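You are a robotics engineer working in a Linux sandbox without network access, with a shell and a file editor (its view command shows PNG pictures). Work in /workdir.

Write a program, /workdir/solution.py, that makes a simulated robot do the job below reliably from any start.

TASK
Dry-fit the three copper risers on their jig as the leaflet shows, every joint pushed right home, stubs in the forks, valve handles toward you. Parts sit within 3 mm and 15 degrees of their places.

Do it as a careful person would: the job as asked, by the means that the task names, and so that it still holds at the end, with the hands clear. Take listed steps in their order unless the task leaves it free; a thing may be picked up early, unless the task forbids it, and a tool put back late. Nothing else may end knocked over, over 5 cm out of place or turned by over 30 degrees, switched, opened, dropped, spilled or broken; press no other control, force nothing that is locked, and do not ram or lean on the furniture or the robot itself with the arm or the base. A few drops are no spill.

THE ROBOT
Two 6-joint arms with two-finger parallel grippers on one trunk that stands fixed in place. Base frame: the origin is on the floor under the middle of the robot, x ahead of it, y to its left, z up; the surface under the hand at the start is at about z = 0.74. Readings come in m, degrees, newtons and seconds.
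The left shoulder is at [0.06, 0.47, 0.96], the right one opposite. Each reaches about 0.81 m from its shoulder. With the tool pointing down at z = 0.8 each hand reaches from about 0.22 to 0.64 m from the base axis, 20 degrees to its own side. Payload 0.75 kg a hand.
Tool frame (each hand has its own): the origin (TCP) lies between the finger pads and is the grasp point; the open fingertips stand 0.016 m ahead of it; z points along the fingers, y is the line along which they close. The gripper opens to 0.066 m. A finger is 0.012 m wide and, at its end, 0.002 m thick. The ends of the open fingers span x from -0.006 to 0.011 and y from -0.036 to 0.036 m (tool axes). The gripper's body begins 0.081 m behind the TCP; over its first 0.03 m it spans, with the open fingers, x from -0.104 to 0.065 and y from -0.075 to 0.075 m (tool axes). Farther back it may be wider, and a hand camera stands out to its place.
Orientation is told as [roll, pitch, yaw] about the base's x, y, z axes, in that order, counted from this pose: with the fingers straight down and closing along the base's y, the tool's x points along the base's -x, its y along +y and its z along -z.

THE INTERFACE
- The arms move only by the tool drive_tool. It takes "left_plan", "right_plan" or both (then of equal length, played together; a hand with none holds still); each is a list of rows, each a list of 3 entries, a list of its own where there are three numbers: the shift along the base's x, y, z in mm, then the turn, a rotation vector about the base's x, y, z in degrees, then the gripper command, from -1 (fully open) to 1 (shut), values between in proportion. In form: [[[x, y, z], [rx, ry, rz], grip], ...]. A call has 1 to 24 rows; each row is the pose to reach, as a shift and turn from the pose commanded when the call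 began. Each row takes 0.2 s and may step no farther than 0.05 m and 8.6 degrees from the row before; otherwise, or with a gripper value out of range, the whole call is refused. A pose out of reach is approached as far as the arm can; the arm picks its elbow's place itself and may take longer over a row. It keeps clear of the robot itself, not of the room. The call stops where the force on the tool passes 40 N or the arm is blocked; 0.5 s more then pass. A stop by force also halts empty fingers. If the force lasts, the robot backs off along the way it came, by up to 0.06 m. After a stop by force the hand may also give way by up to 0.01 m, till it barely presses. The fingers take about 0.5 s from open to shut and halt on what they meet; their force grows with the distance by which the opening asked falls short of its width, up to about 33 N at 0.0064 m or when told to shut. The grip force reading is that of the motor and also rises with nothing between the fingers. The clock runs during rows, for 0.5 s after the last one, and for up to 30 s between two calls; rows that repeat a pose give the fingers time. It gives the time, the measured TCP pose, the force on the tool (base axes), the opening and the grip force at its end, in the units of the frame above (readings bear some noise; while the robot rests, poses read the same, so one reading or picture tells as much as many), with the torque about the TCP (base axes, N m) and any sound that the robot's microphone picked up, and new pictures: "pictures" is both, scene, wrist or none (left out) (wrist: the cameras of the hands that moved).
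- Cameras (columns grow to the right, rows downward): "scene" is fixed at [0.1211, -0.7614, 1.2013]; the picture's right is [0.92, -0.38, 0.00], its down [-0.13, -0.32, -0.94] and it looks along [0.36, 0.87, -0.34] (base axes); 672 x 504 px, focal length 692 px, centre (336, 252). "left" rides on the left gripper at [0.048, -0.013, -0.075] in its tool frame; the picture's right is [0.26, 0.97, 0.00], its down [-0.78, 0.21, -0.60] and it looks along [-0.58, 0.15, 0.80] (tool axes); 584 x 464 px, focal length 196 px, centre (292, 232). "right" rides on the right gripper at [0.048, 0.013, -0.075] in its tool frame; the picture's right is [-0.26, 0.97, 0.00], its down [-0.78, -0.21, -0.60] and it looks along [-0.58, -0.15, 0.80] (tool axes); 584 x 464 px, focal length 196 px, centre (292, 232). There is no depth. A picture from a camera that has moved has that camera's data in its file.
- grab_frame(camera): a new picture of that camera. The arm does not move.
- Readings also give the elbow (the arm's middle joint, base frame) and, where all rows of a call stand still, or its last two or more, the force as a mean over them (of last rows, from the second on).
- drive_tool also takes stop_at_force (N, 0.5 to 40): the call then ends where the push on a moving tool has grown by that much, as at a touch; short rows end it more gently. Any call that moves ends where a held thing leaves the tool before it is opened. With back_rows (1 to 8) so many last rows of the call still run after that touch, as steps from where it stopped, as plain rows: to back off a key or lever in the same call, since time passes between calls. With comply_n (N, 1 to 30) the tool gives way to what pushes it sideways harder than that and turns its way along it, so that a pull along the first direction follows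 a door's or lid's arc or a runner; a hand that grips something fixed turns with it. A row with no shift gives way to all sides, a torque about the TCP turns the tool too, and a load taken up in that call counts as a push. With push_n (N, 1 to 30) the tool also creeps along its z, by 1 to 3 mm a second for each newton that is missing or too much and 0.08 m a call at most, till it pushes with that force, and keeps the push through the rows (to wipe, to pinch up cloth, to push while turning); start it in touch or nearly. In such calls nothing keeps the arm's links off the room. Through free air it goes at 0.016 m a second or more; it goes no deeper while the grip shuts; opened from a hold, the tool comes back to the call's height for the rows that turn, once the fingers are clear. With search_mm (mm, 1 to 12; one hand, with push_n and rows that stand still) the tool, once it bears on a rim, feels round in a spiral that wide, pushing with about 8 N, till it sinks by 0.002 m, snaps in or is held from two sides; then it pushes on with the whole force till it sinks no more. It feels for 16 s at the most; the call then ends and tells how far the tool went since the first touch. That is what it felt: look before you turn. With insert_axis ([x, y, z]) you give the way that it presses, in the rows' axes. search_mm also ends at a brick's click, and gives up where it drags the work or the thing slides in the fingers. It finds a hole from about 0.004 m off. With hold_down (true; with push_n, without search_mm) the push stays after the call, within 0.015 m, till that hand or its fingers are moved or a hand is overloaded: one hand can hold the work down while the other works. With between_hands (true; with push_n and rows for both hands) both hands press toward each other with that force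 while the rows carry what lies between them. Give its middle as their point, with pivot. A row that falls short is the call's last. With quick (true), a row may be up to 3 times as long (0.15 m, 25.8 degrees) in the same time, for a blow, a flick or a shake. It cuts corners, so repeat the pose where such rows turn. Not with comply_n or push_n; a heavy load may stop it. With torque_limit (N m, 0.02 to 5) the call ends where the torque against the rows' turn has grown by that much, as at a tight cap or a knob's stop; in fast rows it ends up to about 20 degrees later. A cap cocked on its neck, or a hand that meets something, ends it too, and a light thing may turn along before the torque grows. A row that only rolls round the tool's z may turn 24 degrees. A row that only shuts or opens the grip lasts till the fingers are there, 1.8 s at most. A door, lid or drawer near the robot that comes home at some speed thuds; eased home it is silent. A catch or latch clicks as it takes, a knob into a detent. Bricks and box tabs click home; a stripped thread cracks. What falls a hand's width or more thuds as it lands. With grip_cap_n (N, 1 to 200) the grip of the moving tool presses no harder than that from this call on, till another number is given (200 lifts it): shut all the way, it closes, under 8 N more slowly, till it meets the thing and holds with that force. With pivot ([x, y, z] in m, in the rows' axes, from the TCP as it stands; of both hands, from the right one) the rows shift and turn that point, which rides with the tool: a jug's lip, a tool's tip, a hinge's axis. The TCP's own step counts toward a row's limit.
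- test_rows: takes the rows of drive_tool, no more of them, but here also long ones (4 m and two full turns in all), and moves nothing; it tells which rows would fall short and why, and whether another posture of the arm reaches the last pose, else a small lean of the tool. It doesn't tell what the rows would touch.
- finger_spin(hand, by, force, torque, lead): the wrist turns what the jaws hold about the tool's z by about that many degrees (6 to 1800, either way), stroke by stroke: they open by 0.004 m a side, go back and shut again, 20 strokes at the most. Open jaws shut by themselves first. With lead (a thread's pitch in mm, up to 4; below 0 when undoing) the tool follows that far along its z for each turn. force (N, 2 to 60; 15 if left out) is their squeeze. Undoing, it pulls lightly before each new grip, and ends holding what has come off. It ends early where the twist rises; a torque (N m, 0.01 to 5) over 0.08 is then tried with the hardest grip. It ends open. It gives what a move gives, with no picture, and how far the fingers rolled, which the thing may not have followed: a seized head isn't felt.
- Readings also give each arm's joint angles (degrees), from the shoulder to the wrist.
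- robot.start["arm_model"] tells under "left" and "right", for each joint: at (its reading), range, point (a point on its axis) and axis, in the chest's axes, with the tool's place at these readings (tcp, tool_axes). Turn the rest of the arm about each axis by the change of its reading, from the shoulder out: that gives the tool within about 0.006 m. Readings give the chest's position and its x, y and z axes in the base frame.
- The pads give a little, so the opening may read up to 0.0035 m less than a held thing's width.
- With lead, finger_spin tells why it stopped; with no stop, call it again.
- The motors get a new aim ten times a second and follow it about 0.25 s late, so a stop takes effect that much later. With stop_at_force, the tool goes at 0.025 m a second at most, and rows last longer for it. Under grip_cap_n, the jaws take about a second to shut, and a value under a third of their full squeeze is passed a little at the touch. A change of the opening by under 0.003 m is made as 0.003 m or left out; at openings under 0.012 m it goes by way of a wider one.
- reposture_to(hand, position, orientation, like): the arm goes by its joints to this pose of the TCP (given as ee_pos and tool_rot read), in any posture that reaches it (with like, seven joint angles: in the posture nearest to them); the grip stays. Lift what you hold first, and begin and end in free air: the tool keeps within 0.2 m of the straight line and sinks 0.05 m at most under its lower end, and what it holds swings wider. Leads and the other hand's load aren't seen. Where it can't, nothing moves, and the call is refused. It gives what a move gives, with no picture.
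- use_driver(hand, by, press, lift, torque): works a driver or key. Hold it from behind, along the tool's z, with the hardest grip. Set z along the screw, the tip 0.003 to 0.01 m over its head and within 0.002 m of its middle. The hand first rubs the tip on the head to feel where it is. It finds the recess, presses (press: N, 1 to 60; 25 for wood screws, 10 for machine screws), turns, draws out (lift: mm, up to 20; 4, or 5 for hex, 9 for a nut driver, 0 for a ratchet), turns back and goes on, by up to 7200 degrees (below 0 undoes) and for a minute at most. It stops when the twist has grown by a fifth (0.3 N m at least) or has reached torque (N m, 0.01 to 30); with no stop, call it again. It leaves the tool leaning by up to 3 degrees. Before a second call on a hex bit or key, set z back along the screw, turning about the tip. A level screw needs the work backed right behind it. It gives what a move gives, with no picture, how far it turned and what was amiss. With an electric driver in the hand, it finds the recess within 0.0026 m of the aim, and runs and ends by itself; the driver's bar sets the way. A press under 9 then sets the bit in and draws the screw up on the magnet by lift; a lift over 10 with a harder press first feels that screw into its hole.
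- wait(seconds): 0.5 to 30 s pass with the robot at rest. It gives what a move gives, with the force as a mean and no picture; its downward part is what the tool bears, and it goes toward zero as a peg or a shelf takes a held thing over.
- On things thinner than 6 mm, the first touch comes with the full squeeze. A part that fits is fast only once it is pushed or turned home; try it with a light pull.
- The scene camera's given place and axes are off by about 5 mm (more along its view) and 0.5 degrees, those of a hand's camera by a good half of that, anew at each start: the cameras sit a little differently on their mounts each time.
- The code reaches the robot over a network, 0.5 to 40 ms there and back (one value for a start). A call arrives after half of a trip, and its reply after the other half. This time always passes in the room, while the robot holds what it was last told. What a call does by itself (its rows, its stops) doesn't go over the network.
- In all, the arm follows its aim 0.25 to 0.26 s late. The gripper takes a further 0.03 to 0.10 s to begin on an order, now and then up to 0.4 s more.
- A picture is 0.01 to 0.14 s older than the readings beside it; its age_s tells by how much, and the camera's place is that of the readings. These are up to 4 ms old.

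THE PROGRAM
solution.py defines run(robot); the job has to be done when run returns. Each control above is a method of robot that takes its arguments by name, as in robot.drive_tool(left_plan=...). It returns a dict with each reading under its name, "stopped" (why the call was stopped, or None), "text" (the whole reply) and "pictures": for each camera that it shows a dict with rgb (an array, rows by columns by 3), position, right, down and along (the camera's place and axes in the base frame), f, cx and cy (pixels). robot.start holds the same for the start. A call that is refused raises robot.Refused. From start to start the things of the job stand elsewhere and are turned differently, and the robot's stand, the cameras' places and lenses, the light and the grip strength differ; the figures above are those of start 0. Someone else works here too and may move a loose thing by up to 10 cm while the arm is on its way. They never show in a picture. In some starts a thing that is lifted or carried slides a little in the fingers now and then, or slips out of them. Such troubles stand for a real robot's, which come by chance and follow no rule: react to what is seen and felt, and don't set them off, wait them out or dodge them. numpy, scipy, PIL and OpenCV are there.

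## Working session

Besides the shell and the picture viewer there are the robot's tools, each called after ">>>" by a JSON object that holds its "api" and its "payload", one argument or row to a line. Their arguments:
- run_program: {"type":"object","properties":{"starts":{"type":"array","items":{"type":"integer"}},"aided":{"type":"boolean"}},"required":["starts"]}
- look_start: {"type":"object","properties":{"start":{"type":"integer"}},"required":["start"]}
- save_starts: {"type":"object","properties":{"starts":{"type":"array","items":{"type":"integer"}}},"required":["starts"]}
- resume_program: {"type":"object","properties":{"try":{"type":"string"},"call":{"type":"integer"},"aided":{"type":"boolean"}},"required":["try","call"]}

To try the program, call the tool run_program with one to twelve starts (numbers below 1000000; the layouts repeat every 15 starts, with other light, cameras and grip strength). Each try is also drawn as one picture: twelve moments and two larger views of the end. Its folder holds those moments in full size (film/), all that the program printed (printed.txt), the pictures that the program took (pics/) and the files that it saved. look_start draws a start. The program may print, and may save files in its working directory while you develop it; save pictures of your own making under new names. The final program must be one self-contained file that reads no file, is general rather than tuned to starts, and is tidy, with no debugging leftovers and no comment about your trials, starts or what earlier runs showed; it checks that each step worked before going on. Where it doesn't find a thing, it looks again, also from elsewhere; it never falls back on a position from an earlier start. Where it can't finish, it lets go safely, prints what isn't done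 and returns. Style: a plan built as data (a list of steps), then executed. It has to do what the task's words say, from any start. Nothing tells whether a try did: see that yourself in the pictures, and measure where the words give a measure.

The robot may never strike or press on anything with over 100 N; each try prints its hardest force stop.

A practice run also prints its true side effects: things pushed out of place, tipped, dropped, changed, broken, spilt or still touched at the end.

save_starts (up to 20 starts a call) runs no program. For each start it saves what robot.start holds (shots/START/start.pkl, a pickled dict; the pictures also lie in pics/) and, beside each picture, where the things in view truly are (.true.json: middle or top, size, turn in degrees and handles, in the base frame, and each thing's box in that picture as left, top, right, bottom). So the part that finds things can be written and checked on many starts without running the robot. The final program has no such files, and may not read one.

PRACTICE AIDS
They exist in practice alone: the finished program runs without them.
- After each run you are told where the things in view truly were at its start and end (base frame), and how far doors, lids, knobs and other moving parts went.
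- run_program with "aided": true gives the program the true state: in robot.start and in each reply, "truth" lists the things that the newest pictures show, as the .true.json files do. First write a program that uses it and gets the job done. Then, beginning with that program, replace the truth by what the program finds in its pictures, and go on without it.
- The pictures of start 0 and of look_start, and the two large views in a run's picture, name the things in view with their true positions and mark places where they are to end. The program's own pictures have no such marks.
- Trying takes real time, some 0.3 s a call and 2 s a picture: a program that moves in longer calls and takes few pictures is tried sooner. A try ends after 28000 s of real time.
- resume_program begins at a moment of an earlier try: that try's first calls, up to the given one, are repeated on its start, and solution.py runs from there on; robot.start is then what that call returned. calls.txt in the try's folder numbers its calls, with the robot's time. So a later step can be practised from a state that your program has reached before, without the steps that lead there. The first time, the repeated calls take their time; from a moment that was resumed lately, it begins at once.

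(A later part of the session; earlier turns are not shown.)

```bash
cd /workdir && mkdir -p tmp/gh && (OMP_NUM_THREADS=1 python3 tmp/p2.py 5 9 4 0 1 2 3 6 > tmp/gh/a.txt 2>&1 &) ; (OMP_NUM_THREADS=1 python3 tmp/p2.py 7 8 10 11 12 13 14 > tmp/gh/b.txt 2>&1 &) ; cat src/d_vision.py; sed -n 174,236p runs/050_start79/exp.txt | cut -c1-175 | sed 's/medi([^)]*)//'
```

```text
# ---------------------------------------------------------------- pictures

CELL, GRAIN = 2.5 * MM, 0.45 * MM
TONES = np.float32([[0.2, 1.6, 0.5], [0.2, -1.6, 0.5], [0.2, 0, -1]])


def project(T, focus, points):
    """Where a camera at T sees points, in pixels from the picture's centre."""
    local = placed(inv(T), points)
    return focus * local[..., :2] / np.maximum(local[..., 2:], 1e-4)


def sample(image, pixels):
    flat = pixels.reshape(-1, 2).astype(np.float32)
    padded = np.pad(flat, ((0, -len(flat) % 1024), (0, 0))).reshape(-1, 1024, 2)
    values = cv2.remap(image, padded, None, cv2.INTER_LINEAR, borderMode=cv2.BORDER_REPLICATE)
    return values.reshape(-1, *image.shape[2:])[:len(flat)].reshape(pixels.shape[:-1] + image.shape[2:])


class View:
    """A hand camera's picture, where it was taken from, and the parts of the robot that stood in it."""

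    def __init__(self, picture, arm, other):
        self.rgb, self.focus, self.centre = picture["rgb"], picture["f"], np.array([picture["cx"], picture["cy"]]) - 0.5
        self.arm, self.counted, self.T = arm, arm.counted, arm.camera()
        self.screens = arm.things()[1:3] + other.things()

    @cached_property
    def colours(self):
        return cv2.GaussianBlur(self.rgb.astype(np.float32), (0, 0), 0.6) + 20

    @property
    def tones(self):
        return np.log(self.colours) @ TONES

    @property
    def eye(self):
        return self.T[:3, 3]

    def pixels(self, points):
        return project(self.T, self.focus, points) + self.centre

    def frames(self, points):
        return (np.abs(project(self.T, self.focus, points)) < self.centre - 4).all(-1)

    def covered(self, things):
        """The pixels that show these things."""
        mask = np.zeros(self.rgb.shape[:2], np.uint8)
        for thing in things:
            for solid in thing.shape.solids:
                corners = apply(thing.T, solid.corners)
                if (apply(inv(self.T), corners)[:, 2] > 5 * MM).all():
                    cv2.fillConvexPoly(mask, cv2.convexHull(self.pixels(corners).clip(-3e4, 3e4).astype(np.int32)), 1)
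        return mask

    @cached_property
    def unscreened(self):
        return 1 - cv2.dilate(self.covered(self.screens), np.ones((7, 7)))

    def mat_share(self, part):
        """How much of a part's place in the picture has the green of the bare mat."""
        _, redness, warmth = (np.log(self.colours[self.covered([part]) * self.unscreened > 0]) @ TONES).T
        return ((redness < -0.15) & (warmth > -0.25)).sum() / (len(redness) + 20)

    def like_most(self, mask, near, far):
        """How much each pixel is like the usual colour within a mask."""
        if mask.sum() < 200:
            return np.zeros(mask.shape, np.float32)
        tones = self.tones
        apart = norm((tones - np.median(tones[mask][::7], axis=0)) * np.float32([0.2, 1, 1]))
        return np.clip((far - apart) / (far - near), 0, 1) * self.unscreened

    def from_above(self, image, T, size):
        """An image of this view, thrown on a chart of `size` cells in the xy plane of T."""
        K = np.array([[self.focus, 0, self.centre[0]], [0, self.focus, self.centre[1]], [0, 0, 1]])
        H = K @ (inv(self.T) @ T)[:3, [1, 0, 3]] * (CELL, CELL, 1)
        ahead = H[2, 0] * np.arange(size[1]) + H[2, 1] * np.arange(size[0])[:, None] + H[2, 2] > 0.02
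        return ahead * cv2.warpPerspective(np.float32(image), H, size[::-1], flags=cv2.INTER_LINEAR | cv2.WARP_INVERSE_MAP)

    def edges(self, thing, things, reach, step):
        """Search across a thing's visible outline, in steps of a pixel or, close up, of GRAIN.

        Gives the outline's points, their steps per metre, and the offsets and strengths of the edges near them.
        """
        points, directions = thing.shape.outline(thing.T, self.eye, step)
        seen = self.frames(points)
        for screens, grow in (([thing], -0.25 * MM), (self.screens, 1.5 * MM), ([t for t in things if t is not thing], 0)):
            if seen.any():
                seen[seen] = ~hidden(points[seen], self.eye, screens, grow)
        if seen.sum() < 3:
            return None
        points, at = points[seen], self.pixels(points[seen])
        along = unit(self.pixels(points + 1e-4 * directions[seen]) - at)
        across = along[:, ::-1] * (1, -1)
        gain = np.stack([((self.pixels(points + 1e-4 * e) - at) * across).sum(1) / 1e-4 for e in np.eye(3)], 1)
        coarse = np.maximum(norm(gain) * GRAIN, 1)[:, None]
        steps, across, gain = np.arange(-reach - 1, reach + 1.25, 0.5), across * coarse, gain / coarse
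        line = at[:, None] + steps[:, None] * across[:, None]
        colours = sum(sample(self.colours, line + k * along[:, None]) for k in (-1, 0, 1)) / 3
        slope = norm((colours[:, 2:] - colours[:, :-2]) / uniform_filter1d(colours, 17, 1, mode="nearest")[:, 1:-1] @ TONES)
        before, here, after = slope[:, :-2], slope[:, 1:-1], slope[:, 2:]
        peak = (here >= before) & (here > after)
        offsets = steps[2:-2] + peak * 0.25 * (before - after) / np.minimum(before - 2 * here + after, -1e-6)
        return points, gain, offsets, peak * here ** 2 / (here ** 2 + 0.06 ** 2)


def spread(axes, mm, degrees, lever=(0, 0, 0)):
    """Root of a frame's covariance: shifts along and turns about the axes, through a point at `lever` from it."""
    root = block_diag(axes * np.multiply(mm, MM), axes * np.multiply(degrees, DEG))
    root[:3, 3:] = np.cross(lever, root[3:, 3:].T).T
    return root


def fit(views, things, loose, landmarks=(), shaky=(1, 0.25), reach=15):
    """Move the loose things (each with its spread), and the views a little, till outlines lie on edges.

    Tells for each loose thing the share of its outline that was found.
    """
    movers = list(loose) + views
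    roots = list(loose.values()) + [spread(np.eye(3), *shaky)] * len(views)
    starts, state = [m.T for m in movers], np.zeros(6 * len(movers))
    slots = {m: slice(6 * i, 6 * i + 6) for i, m in enumerate(movers)}
    for span in (reach, 4):
        rows = []
        for view, thing in itertools.product(views, [*loose, *landmarks]):
            found = view.edges(thing, things, span, (1.5 if thing in loose else 4) * MM)
            if found:
                points, gain, offsets, weights = found
                J = np.zeros((len(points), len(state)))
                for m, sign in ((view, -1), (thing, 1)):
                    if m in slots:
                        J[:, slots[m]] = sign * np.c_[gain, np.cross(points - m.T[:3, 3], gain)] @ roots[movers.index(m)]
                number = movers.index(thing) if thing in loose else -1
                rows.append((J, offsets, weights, np.full(len(J), number), [view] * len(J)))
        if not rows:
            return dict.fromkeys(loose, 0)
        J, offsets, weights, owner, seer = map(np.concatenate, zip(*rows))

        def relax(step, use, part, blurs):
            j, o, w, step = J[use], offsets[use], weights[use], step.copy()
            for blur in blurs:
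                misses = o - (j @ step)[:, None]
                pull = w * np.exp(-0.5 * (misses / blur) ** 2)
                total = pull.sum(1)
                scaled = j[:, part].T * (0.5 / (total + 0.2))
                H = (scaled * total) @ j[:, part] + np.eye(len(scaled))
                step[part] += np.linalg.solve(H, scaled @ (pull * misses).sum(1) - (state + step)[part])
            return np.log1p(5 * total.clip(max=1)).sum() - ((state + step)[part] ** 2).sum(), step, total

        cameras = slice(6 * len(loose), None)
        step = relax(0 * state, owner < 0, cameras, (2, 2, 1.5, 1.5, 1, 1) if span == reach else (1,))[1]
        for i, thing in enumerate(loose if span == reach else ()):
            use, shifts = owner == i, np.arange(-span, span + 0.1, 0.25)
            use &= use.cumsum() % (use.sum() // 1000 + 1) == 0
            merit = np.log1p(5 * (weights[use, :, None] * np.exp(-0.3 * (offsets[use, :, None] - shifts) ** 2)).max(1))
            for trusted in (None, *views) if len(views) == 2 else (None,):
                j = J[use & (seer == trusted)][:, slots[thing]]
                guesses, scatter = np.tile(step, (1200, 1)), np.linalg.cholesky(np.linalg.inv(np.eye(6) + 0.1 * j.T @ j))
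                guesses[1:, slots[thing]] += 1.4 * RNG.normal(size=(1199, 6)) @ scatter.T
                at = np.clip(np.rint((guesses @ J[use].T + span) * 4), 0, len(shifts) - 1).astype(int)
                score = merit[np.arange(use.sum()), at].sum(1) - (guesses ** 2).sum(1)
                step = max((relax(guess, use, slots[thing], (1.5, 1.5, 1, 1, 0.8, 0.8, 0.8))
                            for guess in [step, *guesses[np.argsort(-score)[:8]]]), key=lambda result: result[0])[1]
        _, step, total = relax(step, owner > -2, slice(None), (1, 1, 0.8, 0.8, 0.7, 0.7))
        state = state + step
        for m, start, root in zip(movers, starts, roots):
            m.T = twisted(start, root @ state[slots[m]])
    return {thing: total[owner == i].clip(max=1).sum() / ((owner == i).sum() + 5) for i, thing in enumerate(loose)}
[460 1423s] take long tube@[-137, -187] R c7.4 hold[0, 0, 89] d12 az-87/t0/r-180 > az-40/t0/r-0
[465 1440s]   sight True 0.71 [-0.3  0.1 -0.1] [-0. -0.  0.] [ 467.8 -183.1  745. ] long(458,-186,748 t90 y3)
[468 1446s]   width 0.0147
[475 1461s]   set down
[475 1462s] take long tube@[-190, -60] L c6.0 hold[0, 0, 54] d12 az-40/t20/r180 > az-16/t21/r162
[480 1472s]   sight True 0.80 [-0.3  0.3  0.8] [ 0.  0. -0.] [414.8 -56.3 745.6] long(406,-59,748 t90 y-131)
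[485 1480s]   width 0.0147
[488 1489s]   watch d155 axis74 own66
[490 1491s]   meas [19.5  1.6 19.6] tilt 2 0.69 0.71 bias [-0.6  0.2  0.4] slip [-1.  -0.3  1.4] [ 0. -0. -0.] tee[0.5 -0.1 -0.4|0 -0 -1]  tee(587,80,84
[492 1496s]      hover [16.7  1.1]
[494 1500s]      hover [16.   0.2]
[496 1502s]   meas [ 0.3 -0.2 15.6] tilt 0 0.70 0.72 bias [-0.7  0.3  0.6] slip [-0.7 -0.2  1. ] [ 0.  0. -0.] tee[0.3 0.0 -0.4|-1 0 -1]  tee(587,80,845
[496 1502s]      hover [15.6  0.3]
[497 1505s]      push to 7.0 0.5N -> 8.8 aside 0.7 [-9.0, 6.3, 1.5]
[499 1507s]   meas [-0.1 -0.2 11.8] tilt 1 0.69 0.74 bias [-0.5  0.2  0.4] slip [-0.7 -0.2  0.6] [ 0.  1. -0.] tee[3.1 0.1 -0.3|-2 2 1]  tee(590,80,845 
[500 1512s]      hover [16.1  0.9]
[502 1513s]   meas [ 0.7  0.9 16.3] tilt 0 0.70 0.73 bias [-0.8  0.1  0.5] slip [-0.7 -0.1  0.7] [0. 0. 0.] tee[0.7 -0.2 -0.3|-0 -0 -1]  tee(587,80,845 
[502 1513s]      hover [16.3  1.1]
[503 1516s]      push to 7.4 0.5N -> 9.5 aside 0.4 [-7.6, 4.9, 3.0]
[505 1518s]   meas [-0.4 -0.2 12. ] tilt 0 0.68 0.73 bias [-0.5  0.4  0.3] slip [-0.7 -0.2  0.4] [ 0.  1. -0.] tee[2.7 0.1 -0.2|-2 1 1]  tee(589,80,845 
[506 1521s]      hover [15.3  1.1]
[508 1523s]   meas [-0.1  0.5 15.5] tilt 1 0.69 0.72 bias [-0.4  0.3  0.2] slip [-0.6 -0.1  0.6] [ 0.  1. -0.] tee[0.6 0.4 -0.6|-1 0 0]  tee(587,80,845 
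[508 1523s]      hover [15.5  0.3]
[509 1526s]      push to 7.3 0.5N -> 10.2 aside 1.2 [-5.9, 4.5, 2.9]
[511 1528s]   meas [-0.2 -0.  11.8] tilt 1 0.72 0.73 bias [-0.6  0.4  0.3] slip [-0.2 -0.1 -0.7] [ 0.  2. -0.] tee[2.3 0.4 -0.2|-2 1 1]  tee(589,80,845 
[513 1535s]      hover [15.3  0.2]
[514 1541s]   watch d138 axis86 own76
[516 1543s]   meas [-1.1 -0.4 14.8] tilt 1 0.73 0.80 bias [-0.6  0.3  0.5] slip [-0.3  0.  -0.3] [0. 2. 0.] tee[0.2 0.5 -0.2|-1 0 0]  tee(587,80,845 t0 
[516 1544s]      hover [14.8  1.2]
[517 1547s]      push to 7.0 0.5N -> 8.7 aside 1.6 [3.8, -4.4, 1.6]
[519 1548s]   meas [-0.9 -0.1 11.5] tilt 1 0.71 0.75 bias [-0.4  0.4  0.1] slip [-0.1 -0.  -1.3] [-0.  3. -0.] tee[2.8 0.5 0.1|-2 2 1]  tee(589,80,845 t
[521 1554s]      hover [15.6  0.5]
[523 1556s]   meas [ 1.5  0.2 15.3] tilt 1 0.72 0.75 bias [-0.6  0.3  0.4] slip [ 0.3 -0.1 -2.2] [ 0.  4. -0.] tee[0.1 0.6 -0.4|-1 1 1]  tee(587,80,845 
[524 1558s]      hover [18.2  1. ]
[525 1560s]      push to 6.8 0.5N -> 9.1 aside 1.0 [-8.1, 5.3, 2.4]
[527 1562s]   meas [-0.5 -0.1 11.4] tilt 1 0.73 0.75 bias [-0.5  0.3  0.4] slip [ 0.3 -0.1 -2.4] [0. 4. 0.] tee[2.4 0.3 -0.1|-2 0 1]  tee(589,80,845 t0 
[528 1565s]      hover [16.7  1. ]
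[530 1567s]   meas [-0.1  1.2 16.7] tilt 0 0.74 0.79 bias [-0.5  0.1  0.5] slip [ 0.5 -0.1 -2.9] [0. 5. 0.] tee[0.1 0.5 -0.5|-1 1 2]  tee(587,80,845 t0 
[530 1567s]      hover [16.8  0.9]
[531 1569s]      push to 6.8 0.5N -> 9.0 aside 1.0 [-1.5, 0.2, 4.6]
[533 1571s]   meas [-1.1 -0.3 12.1] tilt 0 0.73 0.75 bias [-0.4  0.1  0.3] slip [ 0.4 -0.  -3. ] [0. 5. 0.] tee[2.9 0.3 -0.0|-1 1 2]  tee(589,80,845 t1 
[535 1575s]      hover [16.3  0.3]
[537 1577s]   meas [ 0.4  0.2 16.1] tilt 0 0.74 0.78 bias [-0.7 -0.1  0.6] slip [ 0.6 -0.  -3.3] [0. 5. 0.] tee[0.2 0.4 -0.4|-1 1 1]  tee(587,80,845 t0 
[537 1577s]      hover [16.1  0.4]
[538 1579s]      push to 7.0 0.5N -> 8.1 aside 1.2 [-0.8, 0.1, 4.5]
[540 1592s]   watch d173 axis7 own61
[542 1594s]   meas [ 1.9 -0.  12.2] tilt 3 0.76 0.73 bias [-0.5  0.1  0.5] slip [ 1.1 -0.3 -7. ] [ 0.  9. -1.] tee[3.9 -0.1 0.1|-1 -1 -1]  long(527,79,8
[544 1598s]      hover [17.3  0.6]
[546 1599s]   meas [-0.6 -0.  17.6] tilt 1 0.79 0.76 bias [-0.7  0.3  0.3] slip [ 1.  -0.3 -5.8] [-0.  8. -1.] tee[0.6 0.2 -0.1|0 -0 0]  tee(587,80,845 
[546 1599s]      hover [17.6  0.8]
[547 1602s]      push to 7.3 0.5N -> 9.0 aside 2.1 [-0.3, 0.1, 3.4]
[549 1604s]   meas [ 0.7  0.1 12.5] tilt 2 0.75 0.75 bias [-0.5  0.2  0.3] slip [ 1.7 -0.5 -9. ] [ 0. 11. -1.] tee[3.9 -0.1 0.4|-1 1 -0]  long(527,79,84
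[550 1606s]      hover [15.4  0.9]
[552 1608s]   meas [-0.8  0.6 15.5] tilt 1 0.79 0.73 bias [-0.7  0.3  0.2] slip [ 1.4 -0.4 -7.7] [-0. 10. -1.] tee[0.5 0.2 -0.1|0 -0 1]  tee(587,80,845 
[552 1608s]      hover [15.5  0.9]
[553 1611s]      push to 7.3 0.5N -> 9.5 aside 1.6 [-4.8, 2.5, 3.3]
[555 1612s]   meas [ 0.2  0.2 11.5] tilt 2 0.81 0.71 bias [-0.7  0.1  0.3] slip [ 1.9 -0.5 -9.9] [ 0. 12. -1.] tee[2.7 -0.0 0.3|0 0 1]  tee(589,80,845 t
[557 1619s]      hover [15.9  0.7]
[559 1621s]   meas [ 1.   0.4 16.3] tilt 2 0.83 0.73 bias [-0.4  0.2  0.4] slip [  1.8  -0.3 -11.7] [-0. 14. -1.] tee[0.4 0.4 -0.1|1 -0 1]  tee(587,80,8
[561 1626s] RECOVER the long tube of the hot riser does not go in ['work', 'mount', 'fasten']
[567 1642s]   set down
[567 1642s] == recovered, missing [] clock 1229 cpu 174 mem 528
[575 1668s]   fault None 0.65 0.68 medi[0.1 0.3 -0.0|1 -0 -0] tee[0.4 -0.1 0.1|1 0 0] rel 0.1  tee(587,80,845 t0 y-90)
```

```bash
cd /workdir; ps aux | grep -E "p2.py|ghost" | grep -v grep | cut -c1-150; grep -E "TROUBLE|DONE|Traceback" tmp/gh/a.txt tmp/gh/b.txt | cut -c1-200; wc -l src/*.py; ls
```

```text
   167 src/a_base.py
   392 src/b_shapes.py
   251 src/c_arms.py
   170 src/d_vision.py
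   227 src/e_survey.py
   194 src/f_plan.py
   327 src/g_job.py
   578 src/h_work.py
  2306 total
build.py
dev
pics
runs
shots
solution.py
src
start0
tmp
```

```bash
cd /workdir; cat src/h_work.py
```

```text
# ---------------------------------------------------------------- handling parts

class Handler(Planner):
    """Takes loose parts and sets them down."""

    def sights(self, arm, part):
        """Correct a resting part's place by a look from close by. Tells whether it is there."""
        view = self.look(arm)
        share = fit([view], opaque(self.things()), {part: on_bench(part, 3)}, shaky=(0.01, 0.01))[part]
        return share > 0.35 and view.mat_share(part) < 0.3

    def approach(self, arm, tool, opening):
        """Bring an empty hand to where it starts in on a part. If its jaws might meet something, they are set at rest."""
        self.park(self.other(arm))
        jaws = arm.movers(np.tile(arm.q, (6, 1)), np.linspace(arm.width, opening, 6))[1:3]
        if clearance(jaws, self.things(), 5 * MM).min() < 4 * MM:
            self.park(arm)
        self.set_jaws(arm, opening)
        self.errand = arm, tool
        self.go(arm, arm.solve(tool @ shift(-BACK_OFF * Z)))

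    def bring(self, arm, visit):
        """Bring the held part to where its way in begins."""
        self.errand = arm, visit.tool
        self.go(arm, arm.solve(shift(visit.way[-1]) @ visit.pose @ inv(arm.grip)))

    def headroom(self, tool, opening):
        """How far the gripper is above the bench."""
        return lowest((inv(self.bench) @ tool)[None], opening)[0]

    def grip(self, arm, part, grasp, tool):
        """Shut the jaws on a part and check its width. A finger that meets the bench is kept lightly on it meanwhile."""
        width, room = part.shape.grasps.width[grasp], self.headroom(tool, arm.opening)
        clear = shift((MM - room) * Z) @ tool if room < 0 else tool
        self.slide(arm, clear)
        self.settle(arm, clear, np.zeros(3), tool[:3, 2], 1.2 * MM, 1.5 * MM)
        if room < 0:
            self.push(arm, tool, Z, 1.5)
            self.set_jaws(arm, width + 4 * MM)
        self.set_jaws(arm, 0)
        if abs(arm.width - width) > 4.5 * MM:
            self.let_go(arm, width)
            raise Lost(part)
        arm.held, arm.grasp, arm.grip = part, grasp, inv(part.shape.grasps.tool[grasp])
        arm.gauge, arm.bias = arm.width, np.eye(4)

    def let_go(self, arm, width=0):
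        arm.held = None
        self.ease(arm)
        self.set_jaws(arm, min(max(arm.width + 2 * MM, width) + GAPE, OPEN))
        self.slide(arm, arm.pose() @ shift(-BACK_OFF * Z))

    def take(self, part, move):
        """Pick a part up. One that holds fast is let go again."""
        arm, visit = move.arm, move.visits[0]
        part.T = visit.pose
        self.approach(arm, visit.tool, visit.opening)
        if not self.sights(arm, part):
            if part not in self.confirmed:
                raise Lost(part)
            part.T = visit.pose
        self.grip(arm, part, move.grasp, part.T @ inv(visit.pose) @ visit.tool)
        start = arm.pose()
        try:
            self.slide(arm, shift(visit.way[-1]) @ start)
        except Trouble:
            if arm.holds() and norm((arm.pose() - start)[:3, 3]) < 5 * MM:
                self.let_go(arm)
            raise

    def in_grip(self, arm, doubt):
        """Put a held part half way back to square between the pads, to be fitted from there. Gives its spread.

        A cap is too short to show its tilt, and too light to turn in the jaws.
        """
        part, tool = arm.held, arm.pose()
        part.T = tool @ twisted(np.eye(4), arm.slip() * (1, 0.5, 1, 0.5, 1, 0.5)) @ inv(part.shape.grasps.tool[arm.grasp])
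        degrees = 0.5 if part.name == "cap" else np.multiply((1.2, 3, 1.2) if part.shape.round else (2, 3, 2), doubt)
        return spread(tool[:3, :3], np.multiply((2, 0.6, 2), doubt), degrees, tool[:3, 3] - part.T[:3, 3])

    def set_down(self, arm, visit):
        """Lower the held part till it bears lightly on the bench, and leave it there."""
        part, tool = arm.held, visit.pose @ inv(arm.grip)
        self.bring(arm, visit)
        self.slide(arm, shift(5 * MM * Z) @ tool)
        self.push(arm, shift(-min(self.headroom(tool, 0), 2.5 * MM) * Z) @ tool, Z, 1.5)
        rest = shift((part.middle - apply(visit.pose, part.shape.middle)) * (1, 1, 0)) @ visit.pose
        self.let_go(arm)
        part.T = rest

    def stow(self, arm):
        """Set the held part down anywhere, as it is held."""
        merit = np.where(np.arange(len(arm.held.shape.grasps)) == arm.grasp, 0, np.inf)
        moves = [move for stage in self.stages(arm.held) if (move := choose_grasp([arm], [stage], merit))]
        if not moves:
            raise Trouble(f"there is no place to set the {arm.held.name} down")
        self.set_down(arm, min(moves, key=lambda move: move.cost).visits[0])

    def unblocked(self, part, move, chosen=(), visits=()):
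        """The part and its move, or those of a part that has to be moved out of the way first."""
        chosen, visits = [*chosen, part], [*visits, *move.visits]
        for thing in (thing for visit in move.visits for thing in visit.blockers if thing not in chosen):
            if clearing := self.staging(thing, self.last_use(thing), shunned=visits):
                return self.unblocked(thing, clearing, chosen, visits)
        return part, move

    def carry(self, part, move):
        self.take(part, move)
        self.set_down(move.arm, move.visits[1])

    def fetch(self, step):
        """Get a part for a step into a hand, held as the joint needs it. Gives the hand's move."""
        for _ in range(8):
            self.take_stock()
            wanted, move, direct = self.next_move(step)
            part, move = self.unblocked(wanted, move)
            if direct and part is wanted:
                self.take(part, move)
                return move
            self.carry(part, move)
        raise Trouble(f"the {step.part} does not come to hand")

    def roll_out(self, part):
        """Roll a lying part away from what it rests against, by a light stroke over its crest. Tells if a hand could."""
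        ways, before = np.outer((1, -1), across(part.T)), part.middle
        rooms = clearance([(part.shape, shift(12 * MM * ways + 6 * MM * Z) @ part.T)], self.things(part), 3 * MM)
        way = ways[np.argmax(rooms - MM * ways[:, 0])]
        crest = before + part.shape.half[0] * Z + np.outer((0, -0.3, 0.3), part.shape.half[2] * part.T[:3, 2])
        touch = self.fingering(part, crest - 2 * MM * way, Z, np.arange(0, 360, 20), np.arange(10, 70, 10))
        if not touch:
            return False
        arm, tool = touch
        self.approach(arm, tool, 0)
        if self.sights(arm, part):
            tool = shift(part.middle - before) @ tool
            self.slide(arm, shift(5 * MM * Z) @ tool)
            self.settle(arm, shift(5 * MM * Z) @ tool, FINGERTIP, Z, MM, 2 * MM)
            for drawn in (0, 4, 8, 12):
                self.push(arm, shift(drawn * MM * way - MM * Z) @ tool, Z, 1)
            self.slide(arm, shift(12 * MM * Z) @ arm.pose() @ shift(-BACK_OFF / 2 * Z), 6 * MM)
        return True


# ---------------------------------------------------------------- making joints

GAP, FORK, ROUNDS = 4 * MM, 48 * MM, 45
SLIPPED = np.r_[np.full(3, 10 * MM), np.radians((20, 12, 20))]
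ROCKING = ((0, 0), (2.5, 1), (-2.5, -1), (0, 2), (2.5, -2), (-2.5, 2), (0, -2), (2.5, 1), (-2.5, -1))
# How far a stub is left pushed back (mm) and dipped (degrees). An elbow holds its stub up only if it leans back.
POISE = {"cold": (1, 1), "hot": (1, 1), "return": (2.3, 1.5)}
# A valve's handle weighs its riser forward, so the arrester is left leaning back a little.
COUNTERPOISE = np.array([0.6 * MM, 0, 0, 0, 0.5 * DEG, 0])
STIR = (0.5, 0.7, 0.7, 0.7, 0.5)
SPIRAL = (*np.linspace(0.5, 2.2, 13), 1.6, 0.8)


def apart(T, seat):
    """How far a part's end is out from its seat, and how far aside."""
    x, y, z = (inv(seat) @ T)[:3, 3]
    return z, np.hypot(x, y)


def progress(part, seat):
    out, aside = apart(part.T, seat)
    sunk = depth(part.name) - out
    return "entered" if sunk > 2.5 * MM and aside < max(3.5 * MM, 0.7 * sunk) else "outside"


def shows_bore(view, T):
    """Whether a picture shows a stub's dark bore where a cap at T has its face."""
    face, side = (view.pixels(apply(T, ring(radius * MM, z * MM))) for radius, z in ((2, 14), (6, 4)))
    return (unit(view.eye - T[:3, 3]) @ T[:3, 2] > 0.25 and sample(view.unscreened, face).all()
            and sample(view.rgb, face).mean() < 0.22 * sample(view.rgb, side).mean())


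class Fitter(Handler):
    """Joins a held part to its riser under the other hand's camera."""

    def side_view(self, arm, place, heights, eyes, things, screens, nearest, slant=0.15):
        """Bring a camera to where it sees a part at some heights from the side, across the lines of sight of other eyes."""
        probes = apply(place, np.vstack([ring(9 * MM, z) for z in heights]))
        sights = unit(np.reshape(eyes, (-1, 3)) - probes.mean(0))
        self.go(arm, *viewpoints(arm, probes, things, screens, lambda way: 4 * (way @ place[:3, 2] - slant) ** 2
                                 + 4 * ((way @ sights.T) ** 2).sum(1), (nearest, 0.3)))

    def watch(self, arm, step, visit, spent=()):
        """Post the other hand's camera at a joint, clear of all that the holding hand is to do there."""
        part, seat = arm.held, visit.pose
        tool = seat @ inv(arm.grip)
        stops = [arm.things(arm.solve(T)) for T in (shift(visit.way[1]) @ tool, tool, tool @ shift(-BACK_OFF * Z))]
        self.side_view(self.other(arm), seat, (6 * MM, 24 * MM), [apply(tool, EYE), *spent],
                       self.things() + sum(stops, arm.things()) + [Thing(part.name, part.shape, seat)],
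                       opaque(self.things(part, self.mounted[step.below])) + stops[0], 0.09)

    def on_riser(self, key, doubt):
        """Put a mounted part at its place, to be fitted from there. Gives its spread, with `doubt` along x, y and z."""
        part = self.mounted[key]
        part.T = self.places[key]
        if part.name == "flange":
            return spread(np.eye(3), 0.3, 0.2)
        spin = 0.1 if part.shape.spins_freely(part.T) else 4
        return spread(np.eye(3), doubt, (2, 3, spin), part.middle - part.T[:3, 3])

    def measure(self, arm, step, pose, doubt):
        """Fit the held part and the one that takes it in both cameras. Gives the seat, as the holding arm counts it."""
        part, base = arm.held, self.mounted[step.below]
        views = [self.look(arm), self.look(self.other(arm))]
        loose = {base: self.on_riser(step.below, (3.5 if is_level(pose) else 1.5, 1.5, 1)), part: self.in_grip(arm, doubt)}
        believed = views[0].T
        views[0].T = twisted(believed, 0.6 * twist_between(believed, inv(arm.bias) @ believed))
        part.T = views[0].T @ inv(believed) @ part.T
        shares = fit(views, opaque(self.things()), loose, [thing for thing in self.landmarks if thing is not base])
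        socket = base.T @ outlet(step.base, step.part)
        if step.part == "cap" and progress(part, socket) == "entered":
            part.T = frame(swing(part.T[:3, 2], socket[:3, 2]) @ part.T[:3, :3], apply(socket, apart(part.T, socket)[0] * Z))
            sliding = spread(part.T[:3, :3], (0.4, 0.4, 2), 1.5)
            shares |= fit(views, opaque(self.things()), {part: sliding}, shaky=(0.01, 0.01))
        arm.bias = believed @ inv(views[0].T)
        part.T = arm.bias @ part.T
        arm.grip = inv(arm.pose()) @ part.T
        if shares[base] < 0.35 or shares[part] < 0.3:
            return None
        mouth, axis = apply(socket, depth(step.part) * Z), pose[:3, 2]
        if step.part == "long tube":
            fork = apply(self.places[step.riser, "flange"], -FORK * X)
            axis = unit(unit((fork - mouth) * (1, 1, 0)) + 2 * DEG * Z)
        elif step.part == "cap":
            axis = base.T[:3, 2]
        return arm.bias @ frame(swing(pose[:3, 2], axis) @ pose[:3, :3], mouth - depth(step.part) * axis)

    def hover(self, arm, seat, out, lift=0):
        """Hold the part so far out from its seat."""
        T = shift(lift * Z) @ seat @ shift(out * Z) @ inv(arm.grip)
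        if norm(twist_between(arm.pose(), T) / np.repeat((10 * MM, 4 * DEG), 3)) > 1:
            self.slide(arm, T, 6 * MM)
        self.settle(arm, T, arm.grip[:3, 3], seat[:3, 2], 1.2 * MM, 2 * MM)
        if norm((arm.held.T - T @ arm.grip)[:3, 3]) > 6 * MM:
            self.ease(arm)
            raise Trouble("something is in the way at the joint")

    def advance(self, arm, seat, out, force, radii=()):
        """Push the held part on till it is so far out from its seat. Tells how far out it is."""
        self.push(arm, seat @ shift(out * Z) @ inv(arm.grip), seat[:3, 2], force, radii)
        return apart(arm.held.T, seat)[0]

    def peck(self, arm, seat, place, firm):
        """Try the part in the mouth; on a firm mouth, feel round for it. Tells whether it seems to have gone in."""
        mouth = depth(arm.held.name)
        plunge = max(6 * MM - apart(place, seat)[0], 3.5 * MM) if is_level(seat) else (2 if firm else 4.5) * MM
        self.hover(arm, seat, mouth + GAP)
        out = self.advance(arm, seat, mouth - min(plunge, 6 * MM), 0.5)
        if firm and out > mouth - 2.5 * MM:
            out = self.advance(arm, seat, mouth - 2 * MM, 2.5, SPIRAL)
        return out < mouth - 2.5 * MM

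    def press_down(self, arm, step, seat, place):
        """Push an entered part, and all under it, to the bottom of their sockets."""
        seat = seat @ shift(min(apart(place, seat)[0] + MM, 0) * Z)
        if self.advance(arm, seat, MM, 2, STIR) < 6 * MM:
            self.advance(arm, seat, -0.5 * MM, 5, STIR)
        self.lay(arm, step, place)

    def press_in(self, arm, step, place, pushes):
        """Rock an entered stub or cap in by short steps till the riser, leaning back, yields no more; then right it."""
        side, pitch = across(place), 0.5 if step.part == "cap" else 3
        out, drift, stalls = apart(arm.held.T, place)[0], 0, 0
        for yaw, nod in ROCKING[:pushes]:
            line = twisted(place, np.r_[-drift * side, (yaw * Z + (pitch + nod) * side) * DEG])
            self.advance(arm, line, out - 3.5 * MM, 2.5, STIR)
            before, out = out, apart(arm.held.T, place)[0]
            drift = np.clip(drift + 0.5 * (arm.held.T - place)[:3, 3] @ side, -3 * MM, 3 * MM)
            stalls = (stalls + 1) * (before - out < 0.8 * MM)
            if out < -6 * MM or stalls > 2 * (out > -3.5 * MM):
                break
        self.lay(arm, step, place, max(out + 4 * MM, 0))

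    def lay(self, arm, step, place, out=0):
        """Hold an entered part at ease, in line with its place, and so right the riser. A level one stays so far out."""
        if is_level(place):
            lean, dip = POISE[step.riser]
            fork = place[:3, 3] - place[:3, 2] * (place[:3, 2] @ (place - arm.bias @ self.jig.T)[:3, 3] - FORK)
            rest = frame(from_rotvec(-dip * DEG * across(place)), fork) @ shift(-fork) @ place @ shift((out - lean * MM) * Z)
        else:
            rest = twisted(place @ shift(apart(arm.held.T, place)[0] * Z), COUNTERPOISE * (step.part == "arrester"))
        for _ in range(3):
            self.slide(arm, rest @ inv(arm.grip), 3 * MM, free=False)
            if norm((arm.held.T - rest)[:3, 3]) < MM:
                return

    def join(self, arm, step, visit, doubt):
        """Measure and act by turns till the held part is pressed home. When that drags on, watch from elsewhere.

        Tells how the part was last seen: home, entered or outside.
        """
        mouth, level, state = depth(step.part), is_level(visit.pose), progress(arm.held, visit.pose)
        rest, skew, spent, stale, presses, watches, setbacks = None, np.zeros(3), [], np.inf, 0, 0, 0
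        for left in reversed(range(ROUNDS)):
            if setbacks > 7:
                break
            try:
                if stale > 6 and watches < 6:
                    watches, doubt = watches + 1, max(doubt, 1.5)
                    self.watch(arm, step, visit, spent)
                    spent, stale = spent[-1:] + [self.other(arm).camera()[:3, 3]], 0
                seat = self.measure(arm, step, visit.pose, doubt)
                if seat is None:
                    doubt, stale, setbacks = 3, stale + 4, setbacks + 1
                    continue
                (out, aside), place, state = apart(arm.held.T, seat), arm.bias @ visit.pose, progress(arm.held, seat)
                doubt, stale, setbacks = 1, stale + 1, max(setbacks - 0.5, 0)
                if state == "entered" and presses and out < 1.5 * MM:
                    if level or apart(arm.held.T, place)[1] > MM:
                        self.lay(arm, step, place)
                    return "home"
                if not left or state == "entered" and presses > 5 or (np.abs(arm.slip()) > SLIPPED).any():
                    break
                if state == "entered" and (presses != 2 or step.part != "long tube"):
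                    presses, stale = presses + 1, stale - (not presses)
                    if level:
                        doubtful = step.part == "long tube" and out > mouth - 4 * MM
                        self.press_in(arm, step, place, 2 if doubtful else len(ROCKING))
                    else:
                        self.press_down(arm, step, seat if rest is None else rest, place)
                elif out < mouth + MM:
                    miss = np.cross(np.cross(seat[:3, 2], (arm.held.T - seat)[:3, 3]), seat[:3, 2]) * (1, 1, 0)
                    skew = np.clip(skew - 0.5 * miss * (aside < 2 * MM), -MM, MM)
                    self.hover(arm, seat if rest is None else rest, mouth + GAP)
                elif aside > 2.5 * MM or out > mouth + 2.5 * GAP:
                    if step.part == "long tube" and aside > 10 * MM:
                        self.hover(arm, seat, mouth + GAP, 17 * MM)
                    self.hover(arm, seat, mouth + GAP)
                else:
                    rest, presses = seat, 0
                    any(self.peck(arm, shift(skew) @ seat, place, step.base == "flange") for _ in range(1 if level else 3))
            except Trouble as trouble:
                if not arm.holds():
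                    raise
                print(f"Trouble: {trouble}.")
                setbacks += 2.5
        return state

    def withdraw(self, arm, visit):
        """Draw the held part out of its joint, and out of the fork."""
        if apart(arm.held.T, visit.pose)[1] < 15 * MM:
            for offset in visit.way[1:]:
                self.slide(arm, shift(offset) @ visit.pose @ inv(arm.grip), 6 * MM, free=False)

    def fault(self, step, views):
        """Fit a mounted part and the one that takes it. Tells if it is gone, amiss, or a cap that slid out; else None."""
        part, base, place = self.mounted[step.key], self.mounted[step.below], self.places[step.key]
        loose = {base: self.on_riser(step.below, (1.5, 1.5, 1)), part: self.on_riser(step.key, 1.5 + np.abs(place[:3, 2]))}
        share = 1
        for _ in range(3):
            if share < 0.5:
                part.T = base.T @ outlet(step.base, step.part)
            share = fit(views, opaque(self.things()), loose, [thing for thing in self.landmarks if thing is not base])[part]
        if step.part == "cap" and any(shows_bore(view, part.T) for view in views):
            return "gone"
        if share < 0.4:
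            part.T = place
            return "amiss"
        if step.part == "cap" and apart(part.T, place)[0] > 1.6 * MM:
            return "out"
        turned = 0 if part.shape.round else abs(twist_between(place, part.T)[5])
        astray = norm(part.middle - apply(place, part.shape.middle))
        out = apart(part.T, base.T @ outlet(step.base, step.part))[0]
        if max(out, astray) > 2.2 * MM or turned > (8 if "valve" in part.name else 4) * DEG:
            return "amiss"
        return None

    def look_over(self, step):
        """New pictures of a mounted part's joint, one from each hand."""
        part, views = self.mounted[step.key], []
        for arm in self.arms:
            self.park(self.other(arm))
            self.side_view(arm, self.places[step.key], (6 * MM, 24 * MM, 2 * part.shape.middle[2]),
                           [view.eye for view in views], self.things(), opaque(self.things(part, self.mounted[step.below])),
                           0.12, 0.6 if step.part == "cap" and not views else 0.15)
            views.append(self.look(arm))
        return views

    def fasten(self, arm, step, visit, doubt=1.5):
        """Join the held part and let go of it. Tells whether it is seen to sit right.

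        When joining fails, a part that may be in its joint is left there. Another is drawn back.
        """
        part, state = arm.held, None
        with suppress(Trouble):
            state = self.join(arm, step, visit, doubt)
            if state == "outside":
                self.withdraw(arm, visit)
        if state == "outside" and progress(part, visit.pose) == "outside":
            raise Unjoined(f"the {step} does not go in")
        self.loose.remove(part)
        self.mounted[step.key] = part
        self.let_go(arm)
        return state == "home" and not self.fault(step, [self.look(arm), self.look(self.other(arm))])

    def push_home(self, step):
        """Push a cap and its stub back home with the shut fingertips, in short steps, till the pictures show them there."""
        cap, place = self.mounted[step.key], self.places[step.key]
        touch = self.fingering(cap, [apply(cap.T, TOPS["cap"] * MM * Z)], cap.T[:3, 2], (-20, 0, 20), (50, 60, 70))
        if not touch:
            raise Trouble(f"no hand can get at the {step}")
        (arm, tool), axis = touch, place[:3, 2]
        self.park(*self.arms)
        self.set_jaws(arm, 0)
        self.go(arm, arm.solve(shift(25 * MM * axis) @ tool))
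        pushing = arm.things(arm.solve(tool))
        self.side_view(self.other(arm), place, (0, 14 * MM), [apply(tool, EYE)], self.things() + arm.things() + pushing,
                       opaque(self.things(cap, self.mounted[step.below])) + pushing, 0.09)
        gap, least = 5 * MM, -apart(cap.T, place)[0] - 5 * MM
        self.slide(arm, shift(gap * axis) @ tool, 6 * MM)
        while gap > least:
            self.fault(step, [self.look(arm), self.look(self.other(arm))])
            if apart(cap.T, place)[0] < 0.8 * MM:
                break
            gap -= 1.2 * MM
            self.push(arm, shift(gap * axis) @ tool, axis, 0.5)
        self.slide(arm, shift(25 * MM * axis) @ arm.pose(), 6 * MM)


# ---------------------------------------------------------------- the whole job

TRIES = {"survey": 3, "tow": 8, "make_room": 15, "mount": 8, "review": 8, "refit": 3, "nudge": 3}


class Job(Fitter):
    """Works through the agenda. A task may give further tasks, which are done before the rest."""

    def tow(self):
        """Draw a standing valve that no hand can take to where one can, by a tube put into its socket."""
        valve = next((part for part in self.loose if "valve" in part.name and not is_level(part.T)
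                      and not choose_grasp(self.arms, [self.source(part)], part.shape.carrying)), None)
        if not valve:
            return []
        step = Step("tow bar", "bench", valve.name)
        self.places |= {step.below: valve.T, step.key: valve.T @ outlet(step.base, step.part)}
        tube, move, haul = self.towing(valve, step)
        part, move = self.unblocked(tube, move)
        if part is not tube:
            self.carry(part, move)
            return [("tow",)]
        arm, visit = move.arm, move.visits[1]
        self.take(tube, move)
        self.bring(arm, visit)
        self.mounted[step.below] = valve
        try:
            if self.join(arm, step, visit, 1.5) != "outside":
                self.park(self.other(arm))
                self.slide(arm, shift(2.5 * MM * Z) @ arm.pose(), 3 * MM)
                self.slide(arm, shift(haul) @ arm.pose(), 4 * MM, free=False)
                valve.T = shift(haul) @ valve.T
            self.slide(arm, shift(28 * MM * Z) @ arm.pose(), 4 * MM, free=False)
        finally:
            del self.mounted[step.below]
        self.recover(Lost(valve))
        return [("tow",)]

    def make_room(self):
        """Free the parts that have rolled into a corner, and move those that the risers would shut in."""
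        for part in [part for part in self.loose if part.shape.round and is_level(part.T)]:
            if not choose_grasp(self.arms, [self.source(part)], part.shape.carrying) and self.roll_out(part):
                self.recover(Lost(part))
                return [("make_room",)]
        for wanted in [part for part in self.loose if self.crowds_jig(part)]:
            while self.crowds_jig(wanted) and self.shut_in(wanted) and (move := self.staging(wanted, self.last_use(wanted))):
                self.carry(*self.unblocked(wanted, move))
        return []

    def mount(self, step):
        if step.key in self.mounted:
            return [("review", step)]
        move = self.fetch(step)
        self.bring(move.arm, move.visits[1])
        return [] if self.fasten(move.arm, step, move.visits[1]) else [("review", step)]

    def remount(self, step):
        self.mounted.pop(step.key, None)
        return reviews(*step.below) + [("mount", step), ("review", step)]

    def review(self, step):
        """Look at a mounted part anew. A fault counts when two pairs of pictures show it."""
        faults = []
        while step.key in self.mounted and len(set(faults)) == len(faults):
            faults.append(self.fault(step, self.look_over(step)))
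            if not faults[-1]:
                return []
        if step.key not in self.mounted or faults[-1] == "gone":
            return self.remount(step)
        return [("nudge" if faults[-1] == "out" else "refit", step)]

    def nudge(self, step):
        """Push a cap home, and see that the riser's top has stayed put."""
        self.push_home(step)
        return reviews(step.riser, *["arrester"] * ((step.riser, "arrester") in self.mounted), "cap")

    def refit(self, step):
        """Take hold of a mounted part again and seat it."""
        if step.key not in self.mounted:
            return self.remount(step)
        part = self.mounted[step.key]
        move = choose_grasp(self.arms, [self.target(part, step)], part.shape.joining)
        if not move:
            raise Trouble(f"no hand can get at the {step}")
        arm, visit = move.arm, move.visits[0]
        self.approach(arm, visit.tool, visit.opening)
        try:
            self.grip(arm, part, move.grasp, part.T @ inv(self.places[step.key]) @ visit.tool)
        except Lost:
            return self.remount(step)
        self.loose.append(self.mounted.pop(step.key))
        self.fasten(arm, step, visit, 3)
        return [("review", step)]

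    def recover(self, trouble):
        """Note a snag, empty the hands, and look for the parts whose places are no longer known."""
        if self.errand:
            self.snags.append(self.errand)
        lost = [trouble.part] if isinstance(trouble, Lost) and trouble.part in self.loose else []
        for arm in self.arms:
            if arm.held and not arm.holds():
                lost.append(arm.held)
                arm.held = None
        self.loose = [part for part in self.loose if part not in lost]
        for arm in self.arms:
            if arm.held:
                self.stow(arm)
        if lost or isinstance(trouble, Missing):
            self.search(near=lost[0].middle if lost else None)
            self.confirmed = [part for part in self.loose for old in lost if norm(part.middle - old.middle) < 8 * MM]

    def work(self, agenda):
        """Do the tasks in turn, recovering and trying again when one goes wrong. Gives those that are not done."""
        agenda, tried, skipped, trouble = list(agenda), Counter(), [], None
        while agenda:
            task = action, *steps = agenda[0]
            tried[task] += 1
            if tried[task] > TRIES[action]:
                if action in ("survey", "mount"):
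                    break
                del agenda[0]
                skipped += [task] if steps else []
                continue
            try:
                if trouble:
                    self.recover(trouble)
                self.errand = None
                agenda[:1], trouble = getattr(self, action)(*steps) or [], None
            except Trouble as new:
                print(f"Trouble: {new}.")
                trouble = new
                if isinstance(trouble, Unjoined):
                    agenda[:0] = reviews(*steps[0].below)
                elif action == "mount":
                    agenda[:0] = [("make_room",)]
        return skipped + agenda

    def leave(self):
        """Set down what is held, and bring both hands clear of the work."""
        for _ in range(4):
            try:
                self.recover(None)
                return self.park(*self.arms)
            except Trouble as trouble:
                print(f"Trouble: {trouble}.")


def run(robot):
    job = Job(robot)
    undone = job.work(AGENDA)
    job.leave()
    for task in undone:
        print("Not done:", *task)
    if not undone:
        print("All three risers are fitted and checked.")
```

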